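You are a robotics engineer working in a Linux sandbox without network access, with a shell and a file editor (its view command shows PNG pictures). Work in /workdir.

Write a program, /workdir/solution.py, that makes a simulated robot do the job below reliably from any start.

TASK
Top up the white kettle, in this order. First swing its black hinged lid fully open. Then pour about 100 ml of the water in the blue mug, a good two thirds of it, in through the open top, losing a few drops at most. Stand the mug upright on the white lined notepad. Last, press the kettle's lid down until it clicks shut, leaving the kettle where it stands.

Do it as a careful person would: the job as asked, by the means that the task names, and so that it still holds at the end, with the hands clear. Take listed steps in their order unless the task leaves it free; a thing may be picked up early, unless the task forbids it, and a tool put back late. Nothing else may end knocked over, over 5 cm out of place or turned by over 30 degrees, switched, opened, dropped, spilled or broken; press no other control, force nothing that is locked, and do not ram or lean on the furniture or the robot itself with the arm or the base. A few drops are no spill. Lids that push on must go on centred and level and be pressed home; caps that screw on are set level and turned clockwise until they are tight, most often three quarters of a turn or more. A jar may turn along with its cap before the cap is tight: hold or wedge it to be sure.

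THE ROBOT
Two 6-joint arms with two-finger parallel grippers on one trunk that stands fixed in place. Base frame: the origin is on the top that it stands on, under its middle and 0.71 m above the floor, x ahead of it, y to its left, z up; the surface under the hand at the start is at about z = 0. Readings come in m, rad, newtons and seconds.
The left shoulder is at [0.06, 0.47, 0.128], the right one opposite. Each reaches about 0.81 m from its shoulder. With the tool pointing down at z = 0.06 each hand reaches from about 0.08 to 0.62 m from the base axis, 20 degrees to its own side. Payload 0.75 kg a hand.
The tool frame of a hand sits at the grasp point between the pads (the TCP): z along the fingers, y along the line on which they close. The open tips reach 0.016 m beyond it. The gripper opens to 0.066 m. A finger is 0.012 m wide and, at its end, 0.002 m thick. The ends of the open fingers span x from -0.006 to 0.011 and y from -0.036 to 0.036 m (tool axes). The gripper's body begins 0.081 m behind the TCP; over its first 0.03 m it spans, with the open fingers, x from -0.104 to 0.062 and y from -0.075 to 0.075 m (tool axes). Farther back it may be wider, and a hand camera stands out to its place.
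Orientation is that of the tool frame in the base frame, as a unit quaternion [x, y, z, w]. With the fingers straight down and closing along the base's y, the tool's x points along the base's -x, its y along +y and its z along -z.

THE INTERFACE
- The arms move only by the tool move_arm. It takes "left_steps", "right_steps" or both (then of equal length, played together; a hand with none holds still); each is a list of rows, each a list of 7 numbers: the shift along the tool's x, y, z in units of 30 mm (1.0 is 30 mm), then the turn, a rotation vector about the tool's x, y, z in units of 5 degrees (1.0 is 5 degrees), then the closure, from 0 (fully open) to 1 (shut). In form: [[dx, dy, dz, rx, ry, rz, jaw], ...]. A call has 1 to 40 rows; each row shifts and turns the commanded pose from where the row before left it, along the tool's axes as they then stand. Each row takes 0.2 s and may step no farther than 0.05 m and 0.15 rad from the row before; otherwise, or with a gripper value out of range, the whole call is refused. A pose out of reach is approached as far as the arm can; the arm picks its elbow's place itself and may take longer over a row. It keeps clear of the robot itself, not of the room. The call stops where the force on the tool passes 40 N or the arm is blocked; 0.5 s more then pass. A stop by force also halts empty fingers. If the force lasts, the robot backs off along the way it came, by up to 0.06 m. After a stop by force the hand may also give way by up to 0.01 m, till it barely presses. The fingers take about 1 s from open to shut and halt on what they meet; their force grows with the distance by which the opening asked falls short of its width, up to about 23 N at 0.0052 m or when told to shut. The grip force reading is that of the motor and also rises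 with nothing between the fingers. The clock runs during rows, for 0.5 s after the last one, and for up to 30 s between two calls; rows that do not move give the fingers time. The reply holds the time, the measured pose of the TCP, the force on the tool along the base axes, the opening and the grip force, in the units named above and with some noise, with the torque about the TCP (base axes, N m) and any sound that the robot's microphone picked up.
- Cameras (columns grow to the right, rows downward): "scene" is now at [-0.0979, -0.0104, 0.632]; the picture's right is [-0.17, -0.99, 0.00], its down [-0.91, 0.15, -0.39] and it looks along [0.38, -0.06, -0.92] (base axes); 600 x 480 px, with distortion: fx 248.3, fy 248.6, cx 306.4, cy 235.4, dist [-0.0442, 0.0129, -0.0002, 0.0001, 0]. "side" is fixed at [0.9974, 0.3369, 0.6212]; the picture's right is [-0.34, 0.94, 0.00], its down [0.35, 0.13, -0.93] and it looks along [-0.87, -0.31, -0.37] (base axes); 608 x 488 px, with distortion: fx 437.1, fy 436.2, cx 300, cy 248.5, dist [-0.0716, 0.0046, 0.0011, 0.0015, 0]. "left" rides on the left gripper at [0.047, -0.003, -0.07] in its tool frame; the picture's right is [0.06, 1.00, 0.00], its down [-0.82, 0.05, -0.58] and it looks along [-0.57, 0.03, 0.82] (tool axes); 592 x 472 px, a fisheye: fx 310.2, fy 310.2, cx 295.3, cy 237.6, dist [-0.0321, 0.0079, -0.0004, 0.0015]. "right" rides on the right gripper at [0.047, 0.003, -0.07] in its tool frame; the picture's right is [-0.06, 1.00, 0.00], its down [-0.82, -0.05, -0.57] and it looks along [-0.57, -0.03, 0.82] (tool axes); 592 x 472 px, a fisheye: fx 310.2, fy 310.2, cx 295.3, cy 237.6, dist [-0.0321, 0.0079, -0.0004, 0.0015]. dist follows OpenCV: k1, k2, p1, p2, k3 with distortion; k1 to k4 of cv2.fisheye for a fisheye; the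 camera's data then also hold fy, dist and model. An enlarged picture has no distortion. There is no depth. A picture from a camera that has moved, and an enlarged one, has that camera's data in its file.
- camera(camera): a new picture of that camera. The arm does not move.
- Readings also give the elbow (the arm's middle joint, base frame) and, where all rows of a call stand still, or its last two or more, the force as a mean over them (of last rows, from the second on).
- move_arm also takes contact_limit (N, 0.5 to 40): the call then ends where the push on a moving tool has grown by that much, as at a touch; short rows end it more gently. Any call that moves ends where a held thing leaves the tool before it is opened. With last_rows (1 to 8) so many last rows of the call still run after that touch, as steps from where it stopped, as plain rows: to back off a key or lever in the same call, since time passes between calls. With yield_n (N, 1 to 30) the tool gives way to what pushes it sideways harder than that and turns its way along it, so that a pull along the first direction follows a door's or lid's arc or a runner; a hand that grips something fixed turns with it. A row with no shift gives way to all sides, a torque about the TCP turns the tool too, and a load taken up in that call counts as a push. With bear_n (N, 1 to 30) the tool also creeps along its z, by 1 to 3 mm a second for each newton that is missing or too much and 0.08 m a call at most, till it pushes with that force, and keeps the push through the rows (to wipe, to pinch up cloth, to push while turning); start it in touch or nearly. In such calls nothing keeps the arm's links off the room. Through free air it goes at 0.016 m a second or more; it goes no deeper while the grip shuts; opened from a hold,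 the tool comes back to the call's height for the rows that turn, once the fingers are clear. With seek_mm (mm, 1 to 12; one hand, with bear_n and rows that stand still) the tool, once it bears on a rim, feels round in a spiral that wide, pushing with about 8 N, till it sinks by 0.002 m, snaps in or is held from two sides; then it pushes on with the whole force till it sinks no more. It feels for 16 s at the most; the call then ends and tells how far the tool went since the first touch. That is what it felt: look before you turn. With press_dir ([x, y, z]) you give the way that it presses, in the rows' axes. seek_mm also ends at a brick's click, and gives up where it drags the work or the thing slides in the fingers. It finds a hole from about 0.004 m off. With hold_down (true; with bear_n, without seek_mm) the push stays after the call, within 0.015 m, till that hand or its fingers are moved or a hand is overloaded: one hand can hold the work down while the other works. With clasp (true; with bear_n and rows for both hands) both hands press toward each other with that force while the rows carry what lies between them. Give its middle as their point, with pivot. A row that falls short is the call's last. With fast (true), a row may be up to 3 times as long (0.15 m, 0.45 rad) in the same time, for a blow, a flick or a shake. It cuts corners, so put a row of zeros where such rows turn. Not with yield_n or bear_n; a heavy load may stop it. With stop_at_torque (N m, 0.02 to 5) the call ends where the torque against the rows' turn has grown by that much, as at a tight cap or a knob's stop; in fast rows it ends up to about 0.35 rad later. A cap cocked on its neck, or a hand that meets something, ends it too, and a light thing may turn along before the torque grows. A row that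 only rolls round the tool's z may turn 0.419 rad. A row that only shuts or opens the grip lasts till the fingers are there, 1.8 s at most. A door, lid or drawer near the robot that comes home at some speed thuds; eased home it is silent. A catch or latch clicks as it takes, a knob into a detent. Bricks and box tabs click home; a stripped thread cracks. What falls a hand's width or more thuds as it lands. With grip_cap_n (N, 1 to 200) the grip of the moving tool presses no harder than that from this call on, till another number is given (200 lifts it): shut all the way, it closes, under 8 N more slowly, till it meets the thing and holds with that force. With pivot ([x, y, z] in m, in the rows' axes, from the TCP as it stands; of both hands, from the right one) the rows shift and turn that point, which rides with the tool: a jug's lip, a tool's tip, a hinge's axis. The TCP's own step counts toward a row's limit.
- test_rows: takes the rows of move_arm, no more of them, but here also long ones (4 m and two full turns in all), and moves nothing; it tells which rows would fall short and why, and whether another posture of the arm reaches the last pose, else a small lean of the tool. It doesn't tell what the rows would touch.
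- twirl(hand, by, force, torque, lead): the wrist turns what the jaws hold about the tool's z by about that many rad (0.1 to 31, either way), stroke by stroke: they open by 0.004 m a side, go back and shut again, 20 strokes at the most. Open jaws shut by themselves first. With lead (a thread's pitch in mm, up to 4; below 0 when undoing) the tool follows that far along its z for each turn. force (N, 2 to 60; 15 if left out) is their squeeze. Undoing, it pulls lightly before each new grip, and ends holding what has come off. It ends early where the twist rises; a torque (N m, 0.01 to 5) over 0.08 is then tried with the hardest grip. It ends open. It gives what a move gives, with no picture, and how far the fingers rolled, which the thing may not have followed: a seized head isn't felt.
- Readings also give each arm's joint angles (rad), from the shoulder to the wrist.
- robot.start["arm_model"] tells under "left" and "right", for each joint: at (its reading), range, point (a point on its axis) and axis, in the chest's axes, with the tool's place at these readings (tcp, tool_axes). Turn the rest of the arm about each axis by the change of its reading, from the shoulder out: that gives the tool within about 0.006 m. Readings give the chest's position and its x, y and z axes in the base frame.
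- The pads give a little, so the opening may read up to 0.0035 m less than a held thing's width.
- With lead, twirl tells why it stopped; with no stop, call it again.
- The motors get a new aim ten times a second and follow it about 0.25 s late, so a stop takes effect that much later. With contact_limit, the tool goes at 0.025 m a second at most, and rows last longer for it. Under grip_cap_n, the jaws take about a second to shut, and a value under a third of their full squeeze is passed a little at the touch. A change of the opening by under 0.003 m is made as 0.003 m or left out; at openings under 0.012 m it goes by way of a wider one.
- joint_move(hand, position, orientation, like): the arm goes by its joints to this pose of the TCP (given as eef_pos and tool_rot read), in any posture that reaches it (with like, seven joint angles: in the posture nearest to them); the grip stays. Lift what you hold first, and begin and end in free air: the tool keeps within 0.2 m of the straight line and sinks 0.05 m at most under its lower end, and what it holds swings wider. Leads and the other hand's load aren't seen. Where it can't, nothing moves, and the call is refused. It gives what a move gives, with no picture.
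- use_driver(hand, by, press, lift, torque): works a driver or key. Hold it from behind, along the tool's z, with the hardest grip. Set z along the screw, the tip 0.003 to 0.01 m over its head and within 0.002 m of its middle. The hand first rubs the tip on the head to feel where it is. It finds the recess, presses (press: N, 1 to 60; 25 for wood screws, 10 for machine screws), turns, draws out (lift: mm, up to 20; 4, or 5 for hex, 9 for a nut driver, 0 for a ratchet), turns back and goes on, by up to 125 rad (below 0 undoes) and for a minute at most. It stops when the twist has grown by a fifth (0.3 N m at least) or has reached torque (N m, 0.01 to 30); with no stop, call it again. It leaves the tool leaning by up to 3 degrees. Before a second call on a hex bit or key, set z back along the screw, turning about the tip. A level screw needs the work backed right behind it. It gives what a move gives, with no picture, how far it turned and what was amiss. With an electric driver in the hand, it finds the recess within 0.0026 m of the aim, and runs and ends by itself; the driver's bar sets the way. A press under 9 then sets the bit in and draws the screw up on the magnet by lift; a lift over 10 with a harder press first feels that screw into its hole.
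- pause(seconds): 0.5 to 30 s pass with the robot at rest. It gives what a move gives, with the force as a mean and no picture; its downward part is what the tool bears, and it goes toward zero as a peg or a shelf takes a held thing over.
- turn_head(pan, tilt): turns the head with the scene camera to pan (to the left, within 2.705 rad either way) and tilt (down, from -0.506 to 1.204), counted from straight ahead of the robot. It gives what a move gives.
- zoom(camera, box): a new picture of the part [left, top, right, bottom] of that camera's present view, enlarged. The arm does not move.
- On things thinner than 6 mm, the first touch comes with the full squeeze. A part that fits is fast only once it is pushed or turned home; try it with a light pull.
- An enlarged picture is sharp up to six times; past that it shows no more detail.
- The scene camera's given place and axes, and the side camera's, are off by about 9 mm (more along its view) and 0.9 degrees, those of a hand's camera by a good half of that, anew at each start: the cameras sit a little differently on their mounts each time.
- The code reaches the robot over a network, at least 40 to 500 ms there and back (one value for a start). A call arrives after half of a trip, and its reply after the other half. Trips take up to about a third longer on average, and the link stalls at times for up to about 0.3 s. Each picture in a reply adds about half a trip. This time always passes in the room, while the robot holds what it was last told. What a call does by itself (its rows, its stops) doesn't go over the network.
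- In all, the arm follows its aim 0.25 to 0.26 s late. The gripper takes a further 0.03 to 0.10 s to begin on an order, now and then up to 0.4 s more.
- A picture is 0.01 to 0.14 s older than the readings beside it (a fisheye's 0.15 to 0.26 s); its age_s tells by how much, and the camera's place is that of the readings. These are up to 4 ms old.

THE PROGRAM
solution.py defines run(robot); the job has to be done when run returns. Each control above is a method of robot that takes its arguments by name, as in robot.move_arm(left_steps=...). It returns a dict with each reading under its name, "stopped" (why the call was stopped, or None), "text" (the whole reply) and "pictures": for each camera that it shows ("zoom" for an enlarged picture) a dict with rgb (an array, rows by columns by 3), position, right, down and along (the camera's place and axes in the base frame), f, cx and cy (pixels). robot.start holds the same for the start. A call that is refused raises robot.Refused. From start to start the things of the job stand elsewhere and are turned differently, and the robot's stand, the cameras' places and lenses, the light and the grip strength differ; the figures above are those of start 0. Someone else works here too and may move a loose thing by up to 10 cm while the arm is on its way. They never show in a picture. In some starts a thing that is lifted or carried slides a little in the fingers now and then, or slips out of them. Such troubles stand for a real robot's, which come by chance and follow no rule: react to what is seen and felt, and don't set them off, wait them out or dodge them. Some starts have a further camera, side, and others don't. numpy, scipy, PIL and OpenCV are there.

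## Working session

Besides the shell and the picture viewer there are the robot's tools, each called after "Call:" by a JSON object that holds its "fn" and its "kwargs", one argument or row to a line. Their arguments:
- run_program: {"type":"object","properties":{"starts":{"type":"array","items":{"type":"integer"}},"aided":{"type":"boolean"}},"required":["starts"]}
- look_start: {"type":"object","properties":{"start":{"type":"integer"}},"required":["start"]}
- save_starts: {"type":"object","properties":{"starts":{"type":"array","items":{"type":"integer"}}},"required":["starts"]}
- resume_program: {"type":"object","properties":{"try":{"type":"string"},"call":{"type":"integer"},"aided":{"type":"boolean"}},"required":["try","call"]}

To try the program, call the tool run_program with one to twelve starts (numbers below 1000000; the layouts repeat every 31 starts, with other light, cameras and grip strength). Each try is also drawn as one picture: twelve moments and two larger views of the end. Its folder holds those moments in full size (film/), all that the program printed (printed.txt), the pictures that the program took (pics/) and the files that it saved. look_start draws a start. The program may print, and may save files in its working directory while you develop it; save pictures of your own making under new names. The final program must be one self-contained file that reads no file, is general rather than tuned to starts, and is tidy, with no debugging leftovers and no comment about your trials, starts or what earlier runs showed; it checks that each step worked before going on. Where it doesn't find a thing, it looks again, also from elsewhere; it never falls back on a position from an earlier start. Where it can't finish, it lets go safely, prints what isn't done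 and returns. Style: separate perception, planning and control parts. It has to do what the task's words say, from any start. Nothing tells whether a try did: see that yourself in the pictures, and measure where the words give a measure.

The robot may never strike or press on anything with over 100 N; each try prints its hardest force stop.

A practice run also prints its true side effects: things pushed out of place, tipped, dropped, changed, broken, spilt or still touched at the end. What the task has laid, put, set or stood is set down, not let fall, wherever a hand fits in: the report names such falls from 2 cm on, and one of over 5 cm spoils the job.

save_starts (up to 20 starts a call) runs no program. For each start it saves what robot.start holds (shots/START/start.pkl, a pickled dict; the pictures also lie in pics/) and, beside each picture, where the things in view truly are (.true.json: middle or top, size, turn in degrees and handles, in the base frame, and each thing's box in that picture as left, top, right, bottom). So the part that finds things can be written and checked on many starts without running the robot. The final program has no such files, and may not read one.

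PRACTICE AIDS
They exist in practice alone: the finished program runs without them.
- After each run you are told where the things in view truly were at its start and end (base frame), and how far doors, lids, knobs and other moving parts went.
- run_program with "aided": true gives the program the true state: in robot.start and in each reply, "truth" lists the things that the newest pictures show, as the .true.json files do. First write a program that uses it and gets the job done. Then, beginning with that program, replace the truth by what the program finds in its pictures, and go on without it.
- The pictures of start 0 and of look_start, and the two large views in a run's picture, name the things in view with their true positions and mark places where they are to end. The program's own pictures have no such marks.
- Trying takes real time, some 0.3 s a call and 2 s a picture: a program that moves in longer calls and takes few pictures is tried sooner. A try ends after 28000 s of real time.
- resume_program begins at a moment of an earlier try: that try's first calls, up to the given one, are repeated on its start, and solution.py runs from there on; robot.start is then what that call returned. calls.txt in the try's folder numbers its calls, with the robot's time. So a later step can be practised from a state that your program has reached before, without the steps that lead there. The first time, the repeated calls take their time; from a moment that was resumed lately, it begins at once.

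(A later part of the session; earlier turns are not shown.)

```bash
cd /workdir && cat build.sh && wc -l src/*.py exp/devhook.py && cat src/a_geometry.py src/b_kinematics.py src/b_solids.py
```

```text
#!/bin/bash
cd /workdir; cat src/*.py "$@" > solution.py; python -m py_compile solution.py && wc -l solution.py
  108 src/a_geometry.py
   47 src/b_kinematics.py
   98 src/b_solids.py
  235 src/c_camera.py
  136 src/c_outlines.py
  195 src/d_survey.py
   71 src/d_water.py
   75 src/e_room.py
  164 src/f_plans.py
  144 src/g_control.py
  441 src/h_job.py
   88 exp/devhook.py
 1802 total
import copy

import cv2
import numpy as np
from scipy.ndimage import uniform_filter1d
from scipy.spatial.transform import Rotation

# =====================================================================================
# Geometry. A pose is a 4 x 4 matrix; most helpers also take stacks of them.
# =====================================================================================

X, Y, Z = np.eye(3)
DEG = np.pi / 180


def unit(v):
    return v / (np.linalg.norm(v, axis=-1, keepdims=True) + 1e-12)


def wrap(angle):
    return (angle + np.pi) % (2 * np.pi) - np.pi


def heading(angle):
    """The level direction with this bearing."""
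    angle = np.asarray(angle, float)
    return np.stack([np.cos(angle), np.sin(angle), 0 * angle], -1)


def bearing(v):
    return np.arctan2(v[..., 1], v[..., 0])


def pose(shift=(0, 0, 0), turn=(0, 0, 0)):
    """The pose with this origin and this rotation vector."""
    shift, turn = np.broadcast_arrays(np.asarray(shift, float), np.asarray(turn, float))
    out = np.zeros(shift.shape[:-1] + (4, 4))
    rot = Rotation.from_rotvec(turn.reshape(-1, 3).copy()).as_matrix()
    out[..., :3, :3] = rot.reshape(shift.shape + (3,))
    out[..., :3, 3] = shift
    out[..., 3, 3] = 1
    return out


def spin(axis, angle, about=(0, 0, 0)):
    """The turn by an angle about an axis through a point."""
    about = np.asarray(about, float)
    return pose(about, np.asarray(angle, float)[..., None] * axis) @ pose(-about)


def inverse(t):
    out = np.zeros_like(t)
    out[..., :3, :3] = np.swapaxes(t[..., :3, :3], -1, -2)
    out[..., :3, 3] = -np.einsum("...ji,...j->...i", t[..., :3, :3], t[..., :3, 3])
    out[..., 3, 3] = 1
    return out


def carry(t, points):
    """Points (n x 3, or a single one) of a frame, as seen from outside it."""
    points = np.asarray(points, float)
    if points.ndim == 1:
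        return t[..., :3, :3] @ points + t[..., :3, 3]
    return points @ np.swapaxes(t[..., :3, :3], -1, -2) + t[..., None, :3, 3]


def turn_of(t):
    return Rotation.from_matrix(t[..., :3, :3].reshape(-1, 3, 3)).as_rotvec().reshape(t.shape[:-2] + (3,))


def nudged(t, step):
    """The pose shifted by step[:3] and turned by step[3:] about its origin, in outer axes."""
    step = np.asarray(step, float)
    return pose(t[:3, 3] + step[..., :3], step[..., 3:]) @ pose(-t[:3, 3]) @ t


def difference(a, b):
    """The step that nudges pose a to pose b."""
    return np.concatenate([b[..., :3, 3] - a[..., :3, 3], turn_of(b @ inverse(a))], -1)


def distance(a, b):
    """How far apart two poses are: (metres, radians)."""
    step = difference(a, b)
    return np.linalg.norm(step[..., :3], axis=-1), np.linalg.norm(step[..., 3:], axis=-1)


def stepped(step):
    """The pose with the origin step[:3] and the rotation vector step[3:]."""
    return pose(step[..., :3], step[..., 3:])


def between(waypoints, count):
    """Evenly spaced steps along each leg of paths (the last axis but one)."""
    share = np.linspace(0, 1, count + 1)[1:, None]
    legs = waypoints[..., :-1, None, :] + share * np.diff(waypoints, axis=-2)[..., None, :]
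    return np.concatenate([waypoints[..., :1, :], legs.reshape(legs.shape[:-3] + (-1, legs.shape[-1]))], -2)


def tilt_of(t):
    return np.arccos(np.clip(t[..., 2, 2], -1, 1))


def standing(t, height=0.0):
    """The upright pose at this height with the same place and bearing."""
    return pose([t[0, 3], t[1, 3], height], Z * np.arctan2(t[1, 0] - t[0, 1], t[0, 0] + t[1, 1]))


# =====================================================================================
# The arms' kinematics. Joints: waist, shoulder, elbow, forearm roll, wrist pitch, roll.
# =====================================================================================

HANDS = ("left", "right")
SHOULDER = {"left": np.array([0.06, 0.47, 0.128]), "right": np.array([0.06, -0.47, 0.128])}
UPPER_ARM, FOREARM, HAND = np.array([0.06, 0.0, 0.3]), 0.3, 0.2
OPEN = 0.066  # the fingers' widest gap
LOWEST = np.array([-3.054, -1.815, 0.035, -3.054, -1.833, -3.054])
HIGHEST = np.array([3.054, 1.222, 3.107, 3.054, 2.199, 3.054])


def links(shoulder, joints):
    """The poses of the upper arm, the forearm and the tool."""
    q = np.moveaxis(np.asarray(joints, float), -1, 0)[..., None]
    upper = pose(shoulder, q[0] * Z) @ pose(turn=q[1] * Y)
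    fore = upper @ pose(UPPER_ARM, q[2] * Y) @ pose(turn=q[3] * Z)
    return upper, fore, fore @ pose(FOREARM * Z, q[4] * Y) @ pose(HAND * Z, q[5] * Z)


def tool_at(shoulder, joints):
    return links(shoulder, joints)[2]


def joints_for(shoulder, tool):
    """The joints that put the tool at a pose, or stretch toward it."""
    wrist = carry(tool, -HAND * Z) - shoulder
    upper, lean = np.linalg.norm(UPPER_ARM), np.arctan2(UPPER_ARM[0], UPPER_ARM[2])
    elbow = np.arccos(np.clip(((wrist**2).sum(-1) - upper**2 - FOREARM**2) / (2 * upper * FOREARM), -1, 1))
    rise = np.arctan2(np.hypot(wrist[..., 0], wrist[..., 1]), wrist[..., 2])
    rise -= np.arctan2(FOREARM * np.sin(elbow), upper + FOREARM * np.cos(elbow))
    m = inverse(spin(Z, bearing(wrist)) @ spin(Y, rise + elbow)) @ tool
    return np.stack([bearing(wrist), rise - lean, elbow + lean,
                     bearing(m[..., :3, 2]), tilt_of(m), np.arctan2(m[..., 2, 1], -m[..., 2, 0])], -1)


def joints_along(shoulder, tools):
    """The joints along paths of poses (the last stacking axis), with no jumps in the rolls."""
    return np.unwrap(joints_for(shoulder, tools), axis=-2)


def freedom(joints):
    """The angle left to the nearest joint limit, straight elbow or straight wrist."""
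    limits = np.minimum(joints - LOWEST, HIGHEST - joints).min(-1)
    return np.minimum(limits, np.minimum(joints[..., 2] - 0.45, joints[..., 4] - 0.2))


# =====================================================================================
# The things' shapes. Each frame stands on the table under the thing's axis, x toward its handle.
# =====================================================================================

MUG_HEIGHT, MUG_RADIUS = 0.095, 0.039
MUG_HANDLE = np.insert([(0.043, 0.080), (0.0495, 0.0827), (0.056, 0.0817), (0.063, 0.0765), (0.0677, 0.0683),
                        (0.0696, 0.059), (0.0687, 0.050), (0.065, 0.0408), (0.059, 0.0326), (0.0515, 0.0255),
                        (0.044, 0.0214)], 1, 0, axis=1)
HANDLE_SECTION = [0.0044, 0.0066]  # half its thickness and half its width
KETTLE_HEIGHT = 0.196
HINGE, KNOB = np.array([0.0585, 0, 0.199]), np.array([-0.016, 0, 0.222])
LID_OPEN = 82 * DEG
PAD_SIZE = np.array([0.2, 0.14, 0.01])


def lid_at(angle):
    return spin(Y, angle, HINGE)


def corner(a, b):
    """The signed distance from a solid bounded by two faces at right angles, given theirs."""
    return np.hypot(np.maximum(a, 0), np.maximum(b, 0)) + np.minimum(np.maximum(a, b), 0)


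def radius_of(p):
    return np.hypot(p[..., 0], p[..., 1])


def from_rod(p, a, b):
    a, along = np.asarray(a, float), np.subtract(b, a)
    share = np.clip((p - a) @ along / (along @ along), 0, 1)
    return np.linalg.norm(p - a - share[..., None] * along, axis=-1)


def from_kettle_body(p):
    wall = radius_of(p) - np.interp(p[..., 2], [0.03, KETTLE_HEIGHT], [0.078, 0.058])
    spout = 0.5 * (-0.082 - p[..., 0]) + 0.8 * np.abs(p[..., 1]) + 0.35 * (KETTLE_HEIGHT - p[..., 2]) - 0.003
    return corner(np.minimum(wall, np.maximum(spout, np.maximum(p[..., 0], -0.082 - p[..., 0]))), p[..., 2] - KETTLE_HEIGHT)


def from_kettle_handle(p):
    loop = corner(np.abs(p[..., 0] - 0.05) - 0.045, np.abs(p[..., 2] - 0.11) - 0.043) - 0.028
    return np.where(p[..., 0] > 0.03, np.hypot(loop, p[..., 1]) - 0.012, np.linalg.norm(p - [0.06, 0, 0.11], axis=-1))


def from_lid(p):
    """The signed distance from the lid with its knob, in the frame that swings with it."""
    r, z = radius_of(p), p[..., 2]
    dome = 0.21 - 0.01 * np.minimum(r / 0.057, 1) ** 2
    plate = corner(np.maximum(r - 0.057, -0.041 - p[..., 0]), np.maximum(0.195 - z, z - dome))
    return np.minimum(plate, corner(radius_of(p - KNOB) - 0.0115, np.abs(z - 0.217) - 0.01))


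def from_mug(p):
    body = corner(radius_of(p) - MUG_RADIUS, p[..., 2] - MUG_HEIGHT)
    return np.minimum(body, from_rod(p, (0.05, 0, 0.04), (0.05, 0, 0.06)) - 0.028)


def from_robot(p):
    """The signed distance from the camera mast and the arms' pedestals."""
    mast = np.minimum(from_rod(p, (0, 0, 0.07), (-0.165, 0, 0.58)) - 0.024, corner(radius_of(p) - 0.05, p[..., 2] - 0.075))
    mirrored = np.stack([p[..., 0], np.abs(p[..., 1]), p[..., 2]], -1)
    return np.minimum(mast, corner(radius_of(mirrored - SHOULDER["left"]) - 0.08, p[..., 2] - 0.2))


def balls(points, radius):
    points = np.reshape(points, (-1, 3))
    return np.c_[points, np.full(len(points), radius)]


def carry_balls(t, spheres):
    points = carry(t, spheres[:, :3])
    return np.concatenate([points, np.broadcast_to(spheres[:, 3:], points.shape[:-1] + (1,))], -1)


def finger_balls(gap):
    return np.array([(x, side * (gap / 2 + y), z, r) for side in (1, -1) for x, y, z, r in [
        (0.005, 0.002, 0.011, 0.006), (0.003, 0.004, 0, 0.009), (0.002, 0.007, -0.015, 0.014),
        (0, 0.012, -0.035, 0.021), (0, 0.015, -0.06, 0.028)]])


GRIPPER_BALLS = np.r_[
    balls([(x, y, -0.096) for x in (-0.012, 0.012) for y in np.linspace(-0.064, 0.064, 6)], 0.018),
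    [(0.05, 0, -0.085, 0.018), (0.035, 0, -0.105, 0.016), (-0.022, 0, -0.125, 0.03), (-0.06, 0, -0.125, 0.023),
     (-0.1, 0, -0.116, 0.036), (0, 0, -0.16, 0.034), (0, 0, -0.2, 0.036)]]
FOREARM_BALLS = balls(np.linspace(0, 0.25, 6)[:, None] * Z, 0.04)
UPPER_ARM_BALLS = balls(np.linspace(0.2, 0.3, 2)[:, None] * Z, 0.04)
MUG_BALLS = np.r_[
    balls([0.033 * heading(np.arange(12) * 30 * DEG) + z * Z for z in np.linspace(0.005, 0.09, 5)], 0.006)]
MUG_HANDLE_BALLS = balls(MUG_HANDLE[1::2], 0.008)


def arm_balls(shoulder, joints, tool_balls):
    upper, fore, tool = links(shoulder, joints)
    return np.concatenate([carry_balls(upper, UPPER_ARM_BALLS), carry_balls(fore, FOREARM_BALLS),
                           carry_balls(tool, np.r_[GRIPPER_BALLS, tool_balls])], -2)
```

```bash
cd /workdir && cat src/c_camera.py src/c_outlines.py
```

```text
# =====================================================================================
# Perception: cameras, and fitting the outline of a known shape to a picture
# =====================================================================================

BLUE, DARK = 0, 1  # the picture channels in which edges are sought


class View:
    """A picture together with its camera."""

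    def __init__(self, picture):
        self.rgb = picture["rgb"]
        self.size = np.array(self.rgb.shape[1::-1])
        axes = np.stack([picture["right"], picture["down"], picture["along"]], 1)
        self.pose = pose(picture["position"], Rotation.from_matrix(axes).as_rotvec())
        self.focal = np.array([picture["f"], picture.get("fy", picture["f"])])
        self.centre = np.array([picture["cx"], picture["cy"]])
        self.dist = picture.get("dist")
        self.fisheye = picture.get("model") == "fisheye"
        self.uncover()
        smooth = cv2.GaussianBlur(self.rgb.astype(np.float32), (0, 0), 0.8)
        red, blue = smooth[..., 0], smooth[..., 2]
        grey = smooth.mean(2)
        self.channels = [(blue - red) / (blue + red + 20) / 0.12, -grey / np.float32(0.17 * np.percentile(grey, 85) + 1)]

    @property
    def eye(self):
        return self.pose[:3, 3]

    def project(self, points):
        local = (np.asarray(points, float) - self.eye) @ self.pose[:3, :3]
        k = self.dist
        if self.fisheye:
            r = radius_of(local) + 1e-9
            a = np.arctan2(r, local[..., 2])
            gain = a * np.polyval([k[3], k[2], k[1], k[0], 1], a * a) / r
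            return local[..., :2] * gain[..., None] * self.focal + self.centre
        flat = local[..., :2] / np.maximum(local[..., 2:], 1e-3)
        if k is not None:
            x, y = flat[..., 0], flat[..., 1]
            r2 = np.minimum(x * x + y * y, 4.0)
            gain = np.polyval([k[4], k[1], k[0], 1], r2)
            flat = np.stack([x * gain + 2 * k[2] * x * y + k[3] * (r2 + 2 * x * x),
                             y * gain + 2 * k[3] * x * y + k[2] * (r2 + 2 * y * y)], -1)
        return flat * self.focal + self.centre

    def uncover(self):
        """Marks nothing as hidden but a fisheye's blind corners."""
        rows, columns = np.indices(self.rgb.shape[:2])
        corners = np.hypot(columns - self.centre[0], rows - self.centre[1]) > self.focal[0]
        self.hidden = (corners & self.fisheye).astype(np.float32)

    def hide(self, points):
        """Marks the convex hull of the points as blocking the sight."""
        points = points[carry(inverse(self.pose), points)[:, 2] > (-0.05 if self.fisheye else 0.01)]
        if len(points) < 3:
            return
        hull = cv2.convexHull(np.clip(self.project(points), -3000, 3000).astype(np.int32))
        cv2.fillConvexPoly(self.hidden, hull, 1)
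        cv2.polylines(self.hidden, [hull], True, 1, 7)

    def hide_balls(self, spheres):
        ring = heading(np.arange(12) * 30 * DEG) @ self.pose[:3, :3].T
        for sphere in spheres:
            self.hide(sphere[:3] + 1.15 * sphere[3] * ring)

    def shows(self, pixels, margin=3):
        inside = ((pixels > margin) & (pixels < self.size - 1 - margin)).all(-1)
        return inside & (sample(self.hidden, pixels) < 0.5)

    def values(self, channel, pixels):
        """Channel values at pixels; the last axis but one runs along the channel numbers."""
        out = np.zeros(pixels.shape[:-1], np.float32)
        for number, image in enumerate(self.channels):
            mine = channel == number
            if mine.any():
                out[..., mine] = sample(image, pixels[..., mine, :])
        return out


def sample(image, pixels):
    grid = np.clip(pixels, -1e4, 1e4).astype(np.float32).reshape(-1, pixels.shape[-2], 2)
    out = cv2.remap(image, grid[..., 0], grid[..., 1], cv2.INTER_LINEAR, borderMode=cv2.BORDER_REPLICATE)
    return out.reshape(pixels.shape[:-1] + image.shape[2:])


class Edges:
    """Points on the edges that a thing shows to an eye, in the thing's own frame.

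    Each has a tangent and a normal that points to the side where its channel is lower."""

    def __init__(self, eye):
        self.eye = eye
        self.point = self.tangent = self.normal = np.zeros((0, 3))
        self.channel, self.handle = np.zeros(0, int), np.zeros(0, bool)

    def add(self, channel, centre, tangent, side, radius=0.0, keep=None, handle=False):
        """Adds the silhouette, on the given side, of a tube along the centre points."""
        tangent = unit(np.broadcast_to(tangent, centre.shape))
        sight = self.eye - centre
        sight = sight - tangent * (sight * tangent).sum(1, keepdims=True)
        normal = np.cross(tangent, unit(sight))
        normal *= np.where((normal * side).sum(1, keepdims=True) < 0, -1, 1)
        radius = np.reshape(radius, (-1, 1))
        lean = np.minimum(radius / np.linalg.norm(sight, axis=1, keepdims=True), 0.99)
        point = centre + radius * (normal * np.sqrt(1 - lean**2) + unit(sight) * lean)
        seen = np.ones(len(point), bool) if keep is None else keep(point, normal)
        self.point = np.r_[self.point, point[seen]]
        self.tangent = np.r_[self.tangent, tangent[seen]]
        self.normal = np.r_[self.normal, normal[seen]]
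        self.channel = np.r_[self.channel, np.full(seen.sum(), channel)]
        self.handle = np.r_[self.handle, np.full(seen.sum(), handle)]

    def add_arc(self, channel, radius, height, bearings, side=(1, 0), tube=0.0, frame=np.eye(4), keep=None):
        """Adds part of a ring round the frame's z axis; side is (outward, upward)."""
        out, up = heading(bearings) @ frame[:3, :3].T, frame[:3, 2]
        centre = frame[:3, 3] + out * radius + up * height
        self.add(channel, centre, np.cross(up, out), side[0] * out + side[1] * up, tube, keep)

    def add_handle(self, channel, centre, radius, keep):
        """Adds both silhouettes of a bent tube."""
        tangent = np.gradient(centre, axis=0)
        for side in (1, -1):
            self.add(channel, centre, tangent, side * np.cross(tangent, self.eye - centre), radius, keep, handle=True)

    def rays(self, points, lengths):
        """Samples along the lines of sight through the points, by their way toward the eye."""
        return points + lengths[:, None, None] * unit(self.eye - points)


def edges_for(view, shape, where):
    return shape(carry(inverse(where), view.eye))


def steps_across(view, edges, poses, reach, stride=1):
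    """For each pose and edge point: the picture's step across it, from -1 to 1, and whether it is in sight."""
    point, normal, channel = edges.point[::stride], edges.normal[::stride], edges.channel[::stride]
    inner = view.project(carry(poses, point - reach * normal))
    outer = view.project(carry(poses, point + reach * normal))
    return np.tanh(view.values(channel, inner) - view.values(channel, outer)), view.shows(inner) & view.shows(outer)


def contrast(view, edges, poses, reach, stride=1):
    """How well the picture agrees with the edges at each of the poses, from -1 to 1."""
    step, shown = steps_across(view, edges, poses, reach, stride)
    return (step * shown).mean(-1)


def search(view, shape, guess, doubt, count=600):
    """Random search round a guess for the pose at which a shape's outline stands out most.

    doubt is the covariance of the step from the guess to the truth."""
    rng = np.random.default_rng(0)
    root = np.linalg.cholesky(doubt)
    draws = np.r_[np.zeros((1, 6)), rng.normal(size=(3 * count, 6))]
    for reach in (0.012, 0.009, 0.007, 0.005, 0.004, 0.003, 0.002, 0.0015, 0.001):
        edges = edges_for(view, shape, nudged(guess, root @ draws[0]))
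        score = contrast(view, edges, nudged(guess, draws @ root.T), reach) - 0.003 * (draws**2).sum(1)
        elite = draws[np.argsort(-score)[:30]]
        picks = rng.integers(0, len(elite), (3, count))
        scale = root.T @ np.diag((reach * np.repeat([0.4, 8], 3)) ** -2.0) @ root
        jitter = rng.normal(size=(count, 6)) @ np.linalg.inv(np.linalg.cholesky(scale + np.eye(6)))
        draws = np.r_[elite, elite[picks[0] // 2] + 0.5 * (elite[picks[1]] - elite[picks[2]]) + jitter]
    return nudged(guess, root @ draws[0])


def locate_edges(view, edges, where, span):
    """Looks across each edge point. Returns pixels, unit normals, offsets found and their validity."""
    pixel = view.project(carry(where, edges.point))
    along = unit(view.project(carry(where, edges.point + 1e-4 * edges.tangent)) - pixel)
    across = along[:, ::-1] * [1, -1]
    outward = view.project(carry(where, edges.point + 1e-4 * edges.normal)) - pixel
    across *= np.where((across * outward).sum(1, keepdims=True) < 0, -1, 1)
    offsets = np.arange(-span - 1, span + 1.01, 0.5)
    profile = view.values(edges.channel, pixel + offsets[:, None, None] * across)
    drop, offsets = profile[:-4] - profile[4:], offsets[2:-2]
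    best = np.argmax(drop * (1 - 0.6 * (offsets[:, None] / span) ** 2), 0).clip(1, len(offsets) - 2)
    before, peak, after = (drop[best + k, np.arange(len(best))] for k in (-1, 0, 1))
    found = offsets[best] + np.clip(0.25 * (before - after) / np.minimum(before - 2 * peak + after, -1e-6), -0.5, 0.5)
    valid = (peak > 0.15) & view.shows(pixel) & view.shows(pixel + found[:, None] * across)
    return pixel, across, found, valid


class Fit:
    """A fitted pose with its covariance. Of the edge points in sight, hits tells which lie on true edges."""

    def __init__(self, where, doubt, hits, handle):
        self.pose, self.doubt = where, doubt
        self.count, self.share = hits.sum(), hits.sum() / max(len(hits), 1)
        self.handle_share = hits[handle].mean() if handle.sum() >= 8 else None
        self.good = self.count >= 30 and self.share >= 0.6 and (self.handle_share is None or self.handle_share >= 0.4)


def fit_shape(view, shape, guess, doubt):
    """Finds a shape's outline near a guess."""
    fits = [pull_in(view, shape, where, guess, doubt) for where in (guess, search(view, shape, guess, doubt))]
    return max(fits, key=lambda fit: fit.count * fit.share)


def pull_in(view, shape, where, guess, doubt):
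    """Pulls a shape's outline from a pose onto the picture's edges."""
    sureness = np.linalg.inv(doubt)
    for span in (8, 6, 4, 3, 3):
        edges = edges_for(view, shape, where)
        pixel, across, found, valid = locate_edges(view, edges, where, span)
        moved = view.project(carry(nudged(where, np.eye(6) * 1e-5), edges.point))
        slope = ((moved - pixel) * across).sum(-1).T / 1e-5
        step, off = np.zeros(6), difference(guess, where)
        for scale in np.array([1.0, 0.6, 0.4, 0.3, 0.3]) * span:
            weight = 0.3 * valid / (1 + ((found - slope @ step) / scale) ** 2) ** 2
            normal = (slope.T * weight) @ slope + sureness
            step = np.linalg.solve(normal, (slope.T * weight) @ found - sureness @ off)
        where = nudged(where, step)
    tolerance = 1.0 + 0.0005 * view.focal[0] / np.linalg.norm(carry(where, edges.point) - view.eye, axis=1)
    hits, shown = valid & (np.abs(found - slope @ step) < tolerance), view.shows(pixel)
    return Fit(where, np.linalg.inv(normal), hits[shown], edges.handle[shown])


def likely_places(view, shape, spots, count=5):
    """The upright poses on these spots at which a shape's outline stands out most, best first."""
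    poses = pose(spots[:, None], np.arange(24)[:, None] * 15 * DEG * Z).reshape(-1, 4, 4)
    eyes = carry(inverse(poses), view.eye)
    cells = np.round(eyes[:, :2] / (0.25 * view.eye[2])) @ [1, 1000]
    score = np.zeros(len(poses))
    for cell in np.unique(cells):
        mine = np.flatnonzero(cells == cell)
        score[mine] = contrast(view, shape(eyes[mine].mean(0)), poses[mine], 0.009, stride=2)
    places = []
    for _ in range(count):
        places.append(poses[np.argmax(score)])
        apart, turned = distance(places[-1], poses)
        score[(apart < 0.04) & (turned < 0.6)] = -1
    return places


# =====================================================================================
# Perception: the outlines of the things. A shape turns an eye's place into Edges.
# =====================================================================================

FINGER_HULL = np.array([(0, 0, 0.016), (0.011, 0, 0.016), (0.0095, 0.003, 0.016), (0.016, 0.017, -0.015),
                        (0.022, 0.04, -0.033), (0.03, 0.045, -0.05), (0.03, 0, -0.05), (-0.03, 0, -0.058),
                        (-0.03, 0.045, -0.058), (-0.017, 0.002, -0.03)])


def all_round(count):
    return np.linspace(0, 2 * np.pi, count, endpoint=False)


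def hoops(*rings):
    """Points on level rings, each given by its radius and height."""
    return np.concatenate([radius * heading(all_round(16)) + height * Z for radius, height in rings])


MUG_HULLS = [hoops((0.038, 0), (0.04, MUG_HEIGHT)), np.r_[MUG_HANDLE * [1.1, 1, 1] + 0.009 * Y, MUG_HANDLE * [1.1, 1, 1] - 0.009 * Y]]


def kettle_hulls(lid_angle):
    handle = kettle_handle_line() * [1.1, 1, 1.06]
    return [np.r_[hoops((0.079, 0), (0.059, KETTLE_HEIGHT)), [(-0.08, 0, KETTLE_HEIGHT)]],
            np.r_[handle + 0.012 * Y, handle - 0.012 * Y], carry(lid_at(lid_angle), hoops((0.058, 0.195), (0.03, 0.225)))]


def mirrored(points, gap):
    """Points of a finger, for both fingers."""
    return [(points + Y * gap / 2) * [1, side, 1] for side in (1, -1)]


def finger_shape(gap):
    lines = [((0.0095, 0.002, 0.016), (0.0157, 0.0154, -0.015), 14, X + Z),
             ((0, 0, 0.016), (-0.0171, 0.0047, -0.03), 16, -Y), ((0.011, 0, 0.016), (0, 0, 0.016), 4, -Y)]

    def shape(eye):
        edges = Edges(eye)
        for first, last, count, side in lines:
            for line, flip in zip(mirrored(np.linspace(first, last, count + 2)[1:-1], gap), (1, -1)):
                edges.add(DARK, line, line[-1] - line[0], side * [1, flip, 1])
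        return edges

    return shape


def mug_shape(eye):
    edges, near = Edges(eye), bearing(eye)
    handle, squeeze = between(MUG_HANDLE, 2), np.array([1, HANDLE_SECTION[0] / HANDLE_SECTION[1], 1])

    def beside_handle(points, normals):
        beside = points + 0.001 * normals
        misses = np.cross((handle[:, None] - beside) * squeeze, unit((eye - beside) * squeeze))
        return np.linalg.norm(misses, axis=-1).min(0) > HANDLE_SECTION[0]

    edges.add_arc(BLUE, 0.0374, MUG_HEIGHT, all_round(60), side=(-1, 0))
    if radius_of(eye) > 0.045:
        z = np.linspace(0.012, 0.088, 16)
        for side in (1, -1):
            edges.add(BLUE, z[:, None] * Z, Z, heading(near + side * np.pi / 2), 0.0369 + 0.022 * z, beside_handle)
        front = np.linspace(-0.8, 0.8, 20) * np.arccos(0.037 / radius_of(eye))
        edges.add_arc(BLUE, 0.034, 0.0057, near + front, side=(1, -1), tube=0.003, keep=beside_handle)

    def beside_all(points, normals):
        rays = edges.rays(points, np.arange(-0.12, 0.12, 0.004))
        return beside_handle(points, normals) & ((radius_of(rays) > 0.041) | (np.abs(rays[..., 2] - 0.0475) > 0.049)).all(0)

    tangent = np.gradient(handle, axis=0)[2:-2]
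    across = unit(np.cross(tangent, (eye - handle[2:-2]) * squeeze)) / squeeze * HANDLE_SECTION[0]
    for side in (across, -across):
        edges.add(BLUE, handle[2:-2] + side, tangent, side, keep=beside_all, handle=True)
    return edges


def kettle_handle_line():
    bend = np.linspace(0, np.pi / 2, 5)
    line = np.r_[np.linspace([0.069, 0.179], [0.0934, 0.179], 3, endpoint=False),
                 [0.0934, 0.1523] + 0.0267 * np.c_[np.sin(bend), np.cos(bend)],
                 np.linspace([0.1201, 0.1523], [0.1248, 0.0759], 9)[1:-1],
                 [0.0908, 0.0759] + 0.034 * np.c_[np.cos(bend), -np.sin(bend)], [[0.086, 0.0419]]]
    return np.insert(line, 1, 0, axis=1)


def kettle_shape(lid_angle, body=True):
    """The black parts of the kettle, with the lid at this angle; or of the lid alone."""
    lid, handle = lid_at(lid_angle), kettle_handle_line()

    def shape(eye):
        edges = Edges(eye)

        def against_light(points, normals, margin=0.0025, mouth_is_dark=True):
            """Whether the edge is in sight, with nothing black beside it."""
            beside = points + margin * normals
            rays = edges.rays(beside, np.arange(-0.15, 0.15, 0.0025))
            dark = ((from_lid(carry(inverse(lid), rays)) < 0) | (from_kettle_handle(rays) < 0)).any(0)
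            if mouth_is_dark and eye[2] > KETTLE_HEIGHT + 0.001:
                hit = beside + (eye - beside) * (0.195 - beside[:, 2:]) / (eye[2] - beside[:, 2:])
                dark |= (radius_of(hit) < 0.054) | (radius_of(hit + 0.05 * X) < 0.025)
            return ~dark & (from_kettle_body(edges.rays(points, np.arange(0.008, 0.2, 0.004))) > -0.002).all(0)

        rim = np.linspace(-2.33, 2.33, 50)
        edges.add_arc(DARK, 0.055, 0.1982, rim, tube=0.0035, frame=lid, keep=against_light)
        edges.add_arc(DARK, 0.038, 0.2069, all_round(20), (0.2, 1), frame=lid, keep=against_light)
        edges.add_arc(DARK, 0.006, 0.2213, all_round(16), (1, 0.5), 0.0055, lid @ pose(-0.015 * X), against_light)
        if lid_angle > 0.5:
            edges.add_arc(DARK, 0.053, 0.1937, rim[::2], (1, -1), frame=lid, keep=against_light)
            cut = carry(lid, np.linspace([-0.0435, -0.033, 0.2], [-0.0435, 0.033, 0.2], 10))
            edges.add(DARK, cut, Y, -lid[:3, 0], keep=against_light)
        if not body:
            return edges
        rise = unit(eye - KETTLE_HEIGHT * Z)[2]
        if rise > 0.3:
            turns = all_round(64)
            spout = 0.0201 * np.exp(-(np.abs(turns - np.pi) / 0.309) ** 1.91)
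            mouth = heading(turns) * (0.0552 + spout)[:, None] + 0.1954 * Z
            edges.add(DARK, mouth, np.roll(mouth, -1, 0) - np.roll(mouth, 1, 0), heading(turns),
                      keep=lambda p, n: against_light(p, n, mouth_is_dark=False) & ((p[:, 0] < -0.046) | (lid_angle > 0.5)))
        edges.add_handle(DARK, handle, np.linspace(0.0115, 0.0105, len(handle)), lambda p, n: against_light(p, n, 0.005))
        if unit(eye - 0.077 * heading(bearing(eye)))[2] < 0.93:
            front = bearing(eye) + np.linspace(-1.1, 1.1, 20)
            edges.add_arc(DARK, 0.076, 0.001, front, (1, -1), keep=against_light)
            edges.add_arc(DARK, 0.0775, 0.0186, front, (-1, 1), keep=against_light)
        return edges

    return shape


def pad_shape(eye):
    """The edges of the top sheet, which is lighter than what lies round it."""
    edges = Edges(eye)
    corners = np.array([(1, 1, 2), (-1, 1, 2), (-1, -1, 2), (1, -1, 2)]) * PAD_SIZE / 2
    for first, last in zip(corners, np.roll(corners, 1, 0)):
        edges.add(DARK, np.linspace(first, last, 24)[2:-2], last - first, -(first + last) * [1, 1, 0])
    return edges
```

```bash
cd /workdir && cat src/d_survey.py src/d_water.py src/e_room.py
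```

```text
# =====================================================================================
# Perception: the survey, a Kalman filter over the robot's own errors and the things' places
# =====================================================================================

MIDDLE = {"kettle": 0.17 * Z, "mug": 0.07 * Z, "pad": 0.01 * Z}  # of what pictures show of each thing


def spread_of(metres, degrees):
    return np.r_[np.broadcast_to(metres, 3), np.broadcast_to(degrees, 3) * DEG]


def on_table(metres, degrees):
    """The doubt about a thing that stands upright at a known height."""
    return spread_of([metres, metres, 0], [0, 0, degrees])


class Survey:
    """The joints read with offsets, and the arms' stands and the cameras sit a little off.

    Every fitted outline tells something about these errors as well as about the thing."""

    def __init__(self, start):
        self.slots, self.anchors = {}, {}
        self.state, self.jitter, self.doubt = np.zeros(0), np.zeros(0), np.zeros((0, 0))
        self.read, self.gap, self.mounts = {}, {}, {}
        self.holder, self.lid = None, 0.0
        self.take_readings(start)
        self.forget("scene", spread_of([0.007, 0.007, 0.012], 0.7), spread_of(0.0005, 0.05))
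        for hand in HANDS:
            self.forget((hand, "joints"), np.array([1.2, 0.5, 0.5, 2.5, 2.5, 2.5]) * DEG, np.repeat([0.1, 0.15], 3) * DEG)
            self.forget((hand, "stand"), [0.01, 0.01, 0.001], np.full(3, 0.0002))
            self.forget((hand, "mount"), spread_of(0.005, 0.45), spread_of(0.0003, 0.1))
            self.mounts[hand] = inverse(tool_at(SHOULDER[hand], self.read[hand])) @ View(start["pictures"][hand]).pose

    def take_readings(self, reply):
        for hand in HANDS:
            tool = pose(reply[hand + "_eef_pos"], Rotation.from_quat(reply[hand + "_tool_rot"]).as_rotvec())
            self.read[hand], self.gap[hand] = joints_for(SHOULDER[hand], tool), reply[hand + "_finger_gap"]

    def forget(self, name, spread, jitter):
        """Starts a block of the state afresh. Jitter is the part that differs from picture to picture."""
        if name not in self.slots:
            size = len(spread)
            self.slots[name] = slice(len(self.state), len(self.state) + size)
            self.state, self.jitter, self.doubt = (np.pad(a, (0, size)) for a in (self.state, self.jitter, self.doubt))
        slot = self.slots[name]
        self.state[slot], self.jitter[slot], self.doubt[slot], self.doubt[:, slot] = 0, jitter, 0, 0
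        self.loosen(name, spread)

    def loosen(self, name, spread):
        self.doubt[self.slots[name], self.slots[name]] += np.diag(np.square(spread))

    def put(self, name, anchor, spread):
        """Supposes a thing at this pose: in the base frame or, for the held mug, in the tool's."""
        self.anchors[name] = anchor
        self.forget(name, spread, spread_of(0.0005, 0.4))

    def part(self, name, state=None):
        return (self.state if state is None else state)[..., self.slots[name]]

    def shoulder(self, hand, state=None):
        return SHOULDER[hand] + self.part((hand, "stand"), state)

    def joints(self, hand):
        return self.read[hand] + self.part((hand, "joints"))

    def tool(self, hand, state=None, read=None):
        read = self.read[hand] if read is None else read
        return tool_at(self.shoulder(hand, state), read + self.part((hand, "joints"), state))

    def mount(self, hand, state=None):
        return self.mounts[hand] @ stepped(self.part((hand, "mount"), state))

    def place(self, name, state=None):
        own = self.anchors[name] @ pose(MIDDLE[name]) @ stepped(self.part(name, state)) @ pose(-MIDDLE[name])
        return self.tool(self.holder, state) @ own if name == "mug" and self.holder else own

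    def grip(self):
        """The pose of the tool in the frame of the mug that it holds."""
        return inverse(self.place("mug")) @ self.tool(self.holder)

    def take_mug(self, hand):
        self.put("mug", inverse(self.tool(hand)) @ self.place("mug"), spread_of(0.003, 3))
        self.holder = hand

    def allow_slip(self):
        """The pinched wall may have slid along the fingers, round the mug's axis, or swung between the pads."""
        grip = self.grip()
        slips = [pose(0.004 * grip[:3, 2]), spin(Z, 4 * DEG), spin(grip[:3, 1], 4 * DEG, carry(grip, 0.005 * Z))]
        steps = difference(pose(MIDDLE["mug"]), np.array(slips) @ pose(MIDDLE["mug"]))
        self.doubt[self.slots["mug"], self.slots["mug"]] += steps.T @ steps
        self.loosen("mug", spread_of(0.0002, 0.2))

    def leave_mug(self, height):
        self.put("mug", standing(self.place("mug"), height), on_table(0.006, 4))
        self.holder = None

    def shape(self, name):
        return {"kettle": kettle_shape(self.lid), "mug": mug_shape, "pad": pad_shape}[name]

    def view(self, camera, picture):
        """Wraps a picture; its camera's pose becomes a function of the state."""
        view = View(picture)
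        given, view.name = view.pose, camera
        if camera == "scene":
            view.camera = lambda state: given @ stepped(self.part("scene", state))
        else:
            self.read[camera] = read = joints_for(SHOULDER[camera], given @ inverse(self.mounts[camera]))
            view.camera = lambda state: self.tool(camera, state, read) @ self.mount(camera, state)
        view.pose = view.camera(self.state)
        return view

    def mask(self, view, name):
        """Marks what stands between the camera and the named thing."""
        view.pose = view.camera(self.state)
        view.uncover()
        for hand in HANDS:
            if view.name == hand:
                for finger in mirrored(FINGER_HULL, self.gap[hand]):
                    view.hide(carry(self.tool(hand), finger))
            elif view.name == "scene":
                view.hide_balls(arm_balls(self.shoulder(hand), self.joints(hand), finger_balls(self.gap[hand])))
        away = {other: np.linalg.norm(carry(self.place(other), MIDDLE[other]) - view.eye) for other in self.anchors}
        for other, hulls in (("mug", MUG_HULLS), ("kettle", kettle_hulls(self.lid))):
            in_front = name in ("pad", "table") or away.get(other, 0) < away.get(name, 0) or (other == "mug" and self.holder)
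            if other in away and other != name and in_front:
                for hull in hulls:
                    view.hide(carry(self.place(other), hull))

    def fit(self, view, shape, place):
        """Fits a shape whose pose is a function of the state. Returns the fit and a call that adopts it."""
        view.pose = view.camera(self.state)
        guess, trials = place(self.state), self.state + 1e-5 * np.eye(len(self.state))
        slope = difference(guess, view.pose @ inverse(view.camera(trials)) @ place(trials)).T / 1e-5
        doubt = slope @ (self.doubt + np.diag(self.jitter**2)) @ slope.T
        fit = fit_shape(view, shape, guess, doubt)

        def adopt():
            gain = self.doubt @ slope.T @ np.linalg.inv(doubt)
            self.state = self.state + gain @ difference(guess, fit.pose)
            self.doubt = self.doubt - gain @ (doubt - fit.doubt) @ gain.T
            view.pose = view.camera(self.state)

        return fit, adopt

    def observe_fingers(self, view):
        """Learns where a hand's camera sits from the outline of its own fingers."""
        fit, adopt = self.fit(view, finger_shape(self.gap[view.name]), lambda state: self.tool(view.name, state))
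        if fit.good:
            adopt()

    def observe(self, view, name):
        """Learns from a picture of a thing. Tells whether the thing is about where it was supposed."""
        self.mask(view, name)
        self.last, adopt = self.fit(view, self.shape(name), lambda state: self.place(name, state))
        if self.last.good:
            adopt()
        return self.last.good

    def observe_loosely(self, view, name):
        """The same for a thing that may have been nudged."""
        before = self.snapshot()
        self.loosen(name, on_table(0.008, 5))
        if not self.observe(view, name):
            self.restore(before)
            return False
        return True

    def find(self, view, name, spots, lids=None):
        """Seeks a standing thing on these spots, however it is turned. Tells whether it is there."""
        before, best = self.snapshot(), (0.0, None, None)
        self.anchors.pop(name, None)
        self.mask(view, name)
        for self.lid in lids or [self.lid]:
            for place in likely_places(view, self.shape(name), spots):
                self.put(name, place, on_table(0.015, 9))
                fit, _ = self.fit(view, self.shape(name), lambda state: self.place(name, state))
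                score = fit.good * contrast(view, edges_for(view, self.shape(name), fit.pose), fit.pose, 0.003)
                if score > best[0]:
                    best = (score, standing(fit.pose, place[2, 3]), self.lid)
        if best[1] is not None:
            self.lid = best[2]
            self.put(name, best[1], on_table(0.03, 9))
            if self.observe(view, name):
                return True
        self.restore(before)
        return False

    def snapshot(self):
        return {key: copy.copy(value) for key, value in vars(self).items()}

    def restore(self, snapshot):
        vars(self).update(snapshot)


# =====================================================================================
# Perception: the water in the mug, the lid's angle and bare spots on the table
# =====================================================================================

MUG_FLOOR = 0.007


def bore(height):
    """The mug's inner radius."""
    return 0.0328 + 0.022 * height


def water_below(level, tilt=0.0):
    """The ml under a plane that meets the mug's wall at this level on the side that it tilts to."""
    heights = np.linspace(MUG_FLOOR, level, 200)
    radius = bore(heights)
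    chord = np.clip((bore(level) - (level - heights) / np.tan(tilt + 1e-9)) / radius, -1, 1)
    return 1e6 * (level - MUG_FLOOR) * np.mean(radius**2 * (np.arccos(chord) - chord * np.sqrt(1 - chord**2)))


def tilt_holding(ml):
    """The tilt at which the mug holds just this much."""
    tilts = np.linspace(88, 20, 69) * DEG
    return np.interp(ml, [water_below(MUG_HEIGHT, tilt) for tilt in tilts], tilts)


def water_seen(view, mug):
    """The ml in a nearly upright mug, or None. Its inner wall looks bluer under the waterline."""
    eye, up = carry(inverse(mug), view.eye), mug[2, :3]
    out = heading(bearing(eye) + np.pi + np.linspace(-1.2, 1.2, 90))
    levels = np.arange(MUG_FLOOR, 0.072, 0.00025)[:, None]
    heights = levels - bore(levels) * (out @ up) / up[2]
    wall = bore(heights)[..., None] * out + heights[..., None] * Z
    pixels = view.project(carry(mug, wall))
    through = wall + (eye - wall) * ((MUG_HEIGHT - heights) / (eye[2] - heights))[..., None]
    shown = view.shows(pixels) & (radius_of(through) < 0.033)
    blue, reach = uniform_filter1d(sample(view.channels[BLUE], pixels), 8, axis=0), 6
    both = shown[: -2 * reach] & shown[2 * reach:]
    steps = (np.clip(blue[: -2 * reach] - blue[2 * reach:], -1, 1) * both).sum(1) / (both.sum(1) + 3)
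    best = np.argmax(steps)
    if steps[best] < 0.08:
        return None
    weights = np.maximum(steps - 0.6 * steps[best], 0) * (np.abs(np.arange(len(steps)) - best) < 2 * reach)
    return water_below(np.average(levels[reach:-reach, 0], weights=weights))


def lid_angle_seen(views, kettle):
    """The angle at which the lid stands, 0 if it is down, or None if it is hidden.

    Only a raised lid's outline is sought, for the open mouth is as black as a shut lid."""
    angles, agreement = np.arange(60, 88, 2) * DEG, []
    for angle in angles:
        shape = kettle_shape(angle, body=False)
        step, shown = np.hstack([steps_across(view, edges_for(view, shape, kettle), kettle, 0.002) for view in views])
        agreement.append(step @ shown / (shown.sum() + 10))
    if max(agreement) > 0.4:
        return angles[np.argmax(agreement)]
    return 0.0 if shown.sum() > 25 else None


def clutter_on(view, spots):
    """How uneven the table looks round each spot; what is hidden counts as rather uneven."""
    patch = np.concatenate([radius * heading(all_round(24)) for radius in (0.015, 0.03, 0.045, 0.06)])
    pixels = view.project(spots[:, None] + patch)
    shown, uneven = view.shows(pixels), 0.0
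    for image in view.channels:
        values = sample(image, pixels)
        uneven = uneven + np.maximum(values - np.median(values[shown]), 0)
    return np.sort(np.where(shown, uneven, 1.0), 1)[:, -6:].mean(1)


# =====================================================================================
# Planning: the room's obstacles, and routes between them
# =====================================================================================

CLUTTER_TOP = 0.075  # small things on the table are lower than this


class Room:
    """What an arm has to keep clear of. A thing that is None is left out."""

    def __init__(self, kettle=None, lid=None, mug=None, other=None, floor=CLUTTER_TOP):
        self.kettle, self.lid, self.mug, self.other, self.floor = kettle, lid, mug, other, floor

    def but(self, **changes):
        return Room(**{**vars(self), **changes})

    def gaps(self, p):
        """The signed distances of points from the nearest obstacle."""
        found = [from_robot(p), corner(0.68 - p[..., 0], p[..., 2] - 0.24)]
        if self.floor is not None:
            found.append(p[..., 2] - self.floor)
        if self.kettle is not None:
            local = carry(inverse(self.kettle), p)
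            found += [from_kettle_body(local), from_kettle_handle(local)]
            if self.lid is not None:
                found.append(from_lid(carry(inverse(lid_at(self.lid)), local)))
        if self.mug is not None:
            found.append(from_mug(carry(inverse(self.mug), p)))
        if self.other is not None:
            found += [from_rod(p, a, b) - radius for a, b, radius in self.other]
        return np.min(found, 0)

    def clearance(self, spheres):
        return (self.gaps(spheres[..., :3]) - spheres[..., 3]).min(-1)


def rods_of(shoulder, joints):
    """A coarse hull of an arm at rest."""
    upper, fore, tool = links(shoulder, joints)
    return [(fore[:3, 3], carry(tool, -HAND * Z), 0.05), (carry(tool, -0.14 * Z), carry(tool, -0.08 * Z), 0.125)]


def plan_route(shoulder, start, goal, room, tool_balls, max_tilt=np.pi):
    """Joint waypoints from start to goal that keep well clear of the room, or None.

    Near its ends a route may be as tight as they are. max_tilt bounds the tool's angle from plumb."""
    rng = np.random.default_rng(0)
    ends = np.array([start, goal])
    tight = np.minimum(room.clearance(arm_balls(shoulder, ends, tool_balls)) - 0.004, 0.035)
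    least_freedom = min(0.0, freedom(ends).min() - 0.02)
    max_tilt = max(max_tilt, np.pi - tilt_of(tool_at(shoulder, ends)).min() + 0.02)

    def passable(routes, count):
        joints = between(routes, count)
        tool = tool_at(shoulder, joints)
        away = np.linalg.norm(tool[..., None, :3, 3] - tool_at(shoulder, ends)[:, :3, 3], axis=-1)
        needed = np.minimum((tight + 0.2 * away).min(-1), 0.035)
        clear = room.clearance(arm_balls(shoulder, joints, tool_balls)) >= needed
        return (clear & (freedom(joints) >= least_freedom) & (np.pi - tilt_of(tool) <= max_tilt)).all(-1)

    if passable(ends, 40):
        return ends
    for vias in (1, 2, 2, 3, 3, 3):
        share = np.sort(rng.uniform(-0.3, 1.3, (200, vias, 1)).clip(0, 1), 1)
        tools = tool_at(shoulder, start + share * (goal - start))
        shifts = rng.normal(size=(200, vias, 3)) * 0.07 + 0.06 * Z + 0.15 * (shoulder - tools[..., :3, 3]) * [1, 1, 0]
        routes = np.concatenate([np.tile(start, (200, 1, 1)), joints_for(shoulder, pose(shifts) @ tools), np.tile(goal, (200, 1, 1))], 1)
        routes = routes[passable(routes, 6)]
        lengths = np.linalg.norm(np.diff(routes, axis=1) * [1, 1, 1, 0.4, 0.4, 0.3], axis=-1).sum(1)
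        for route in routes[np.argsort(lengths)[:20]]:
            if passable(route, 30):
                return route
    return None
```

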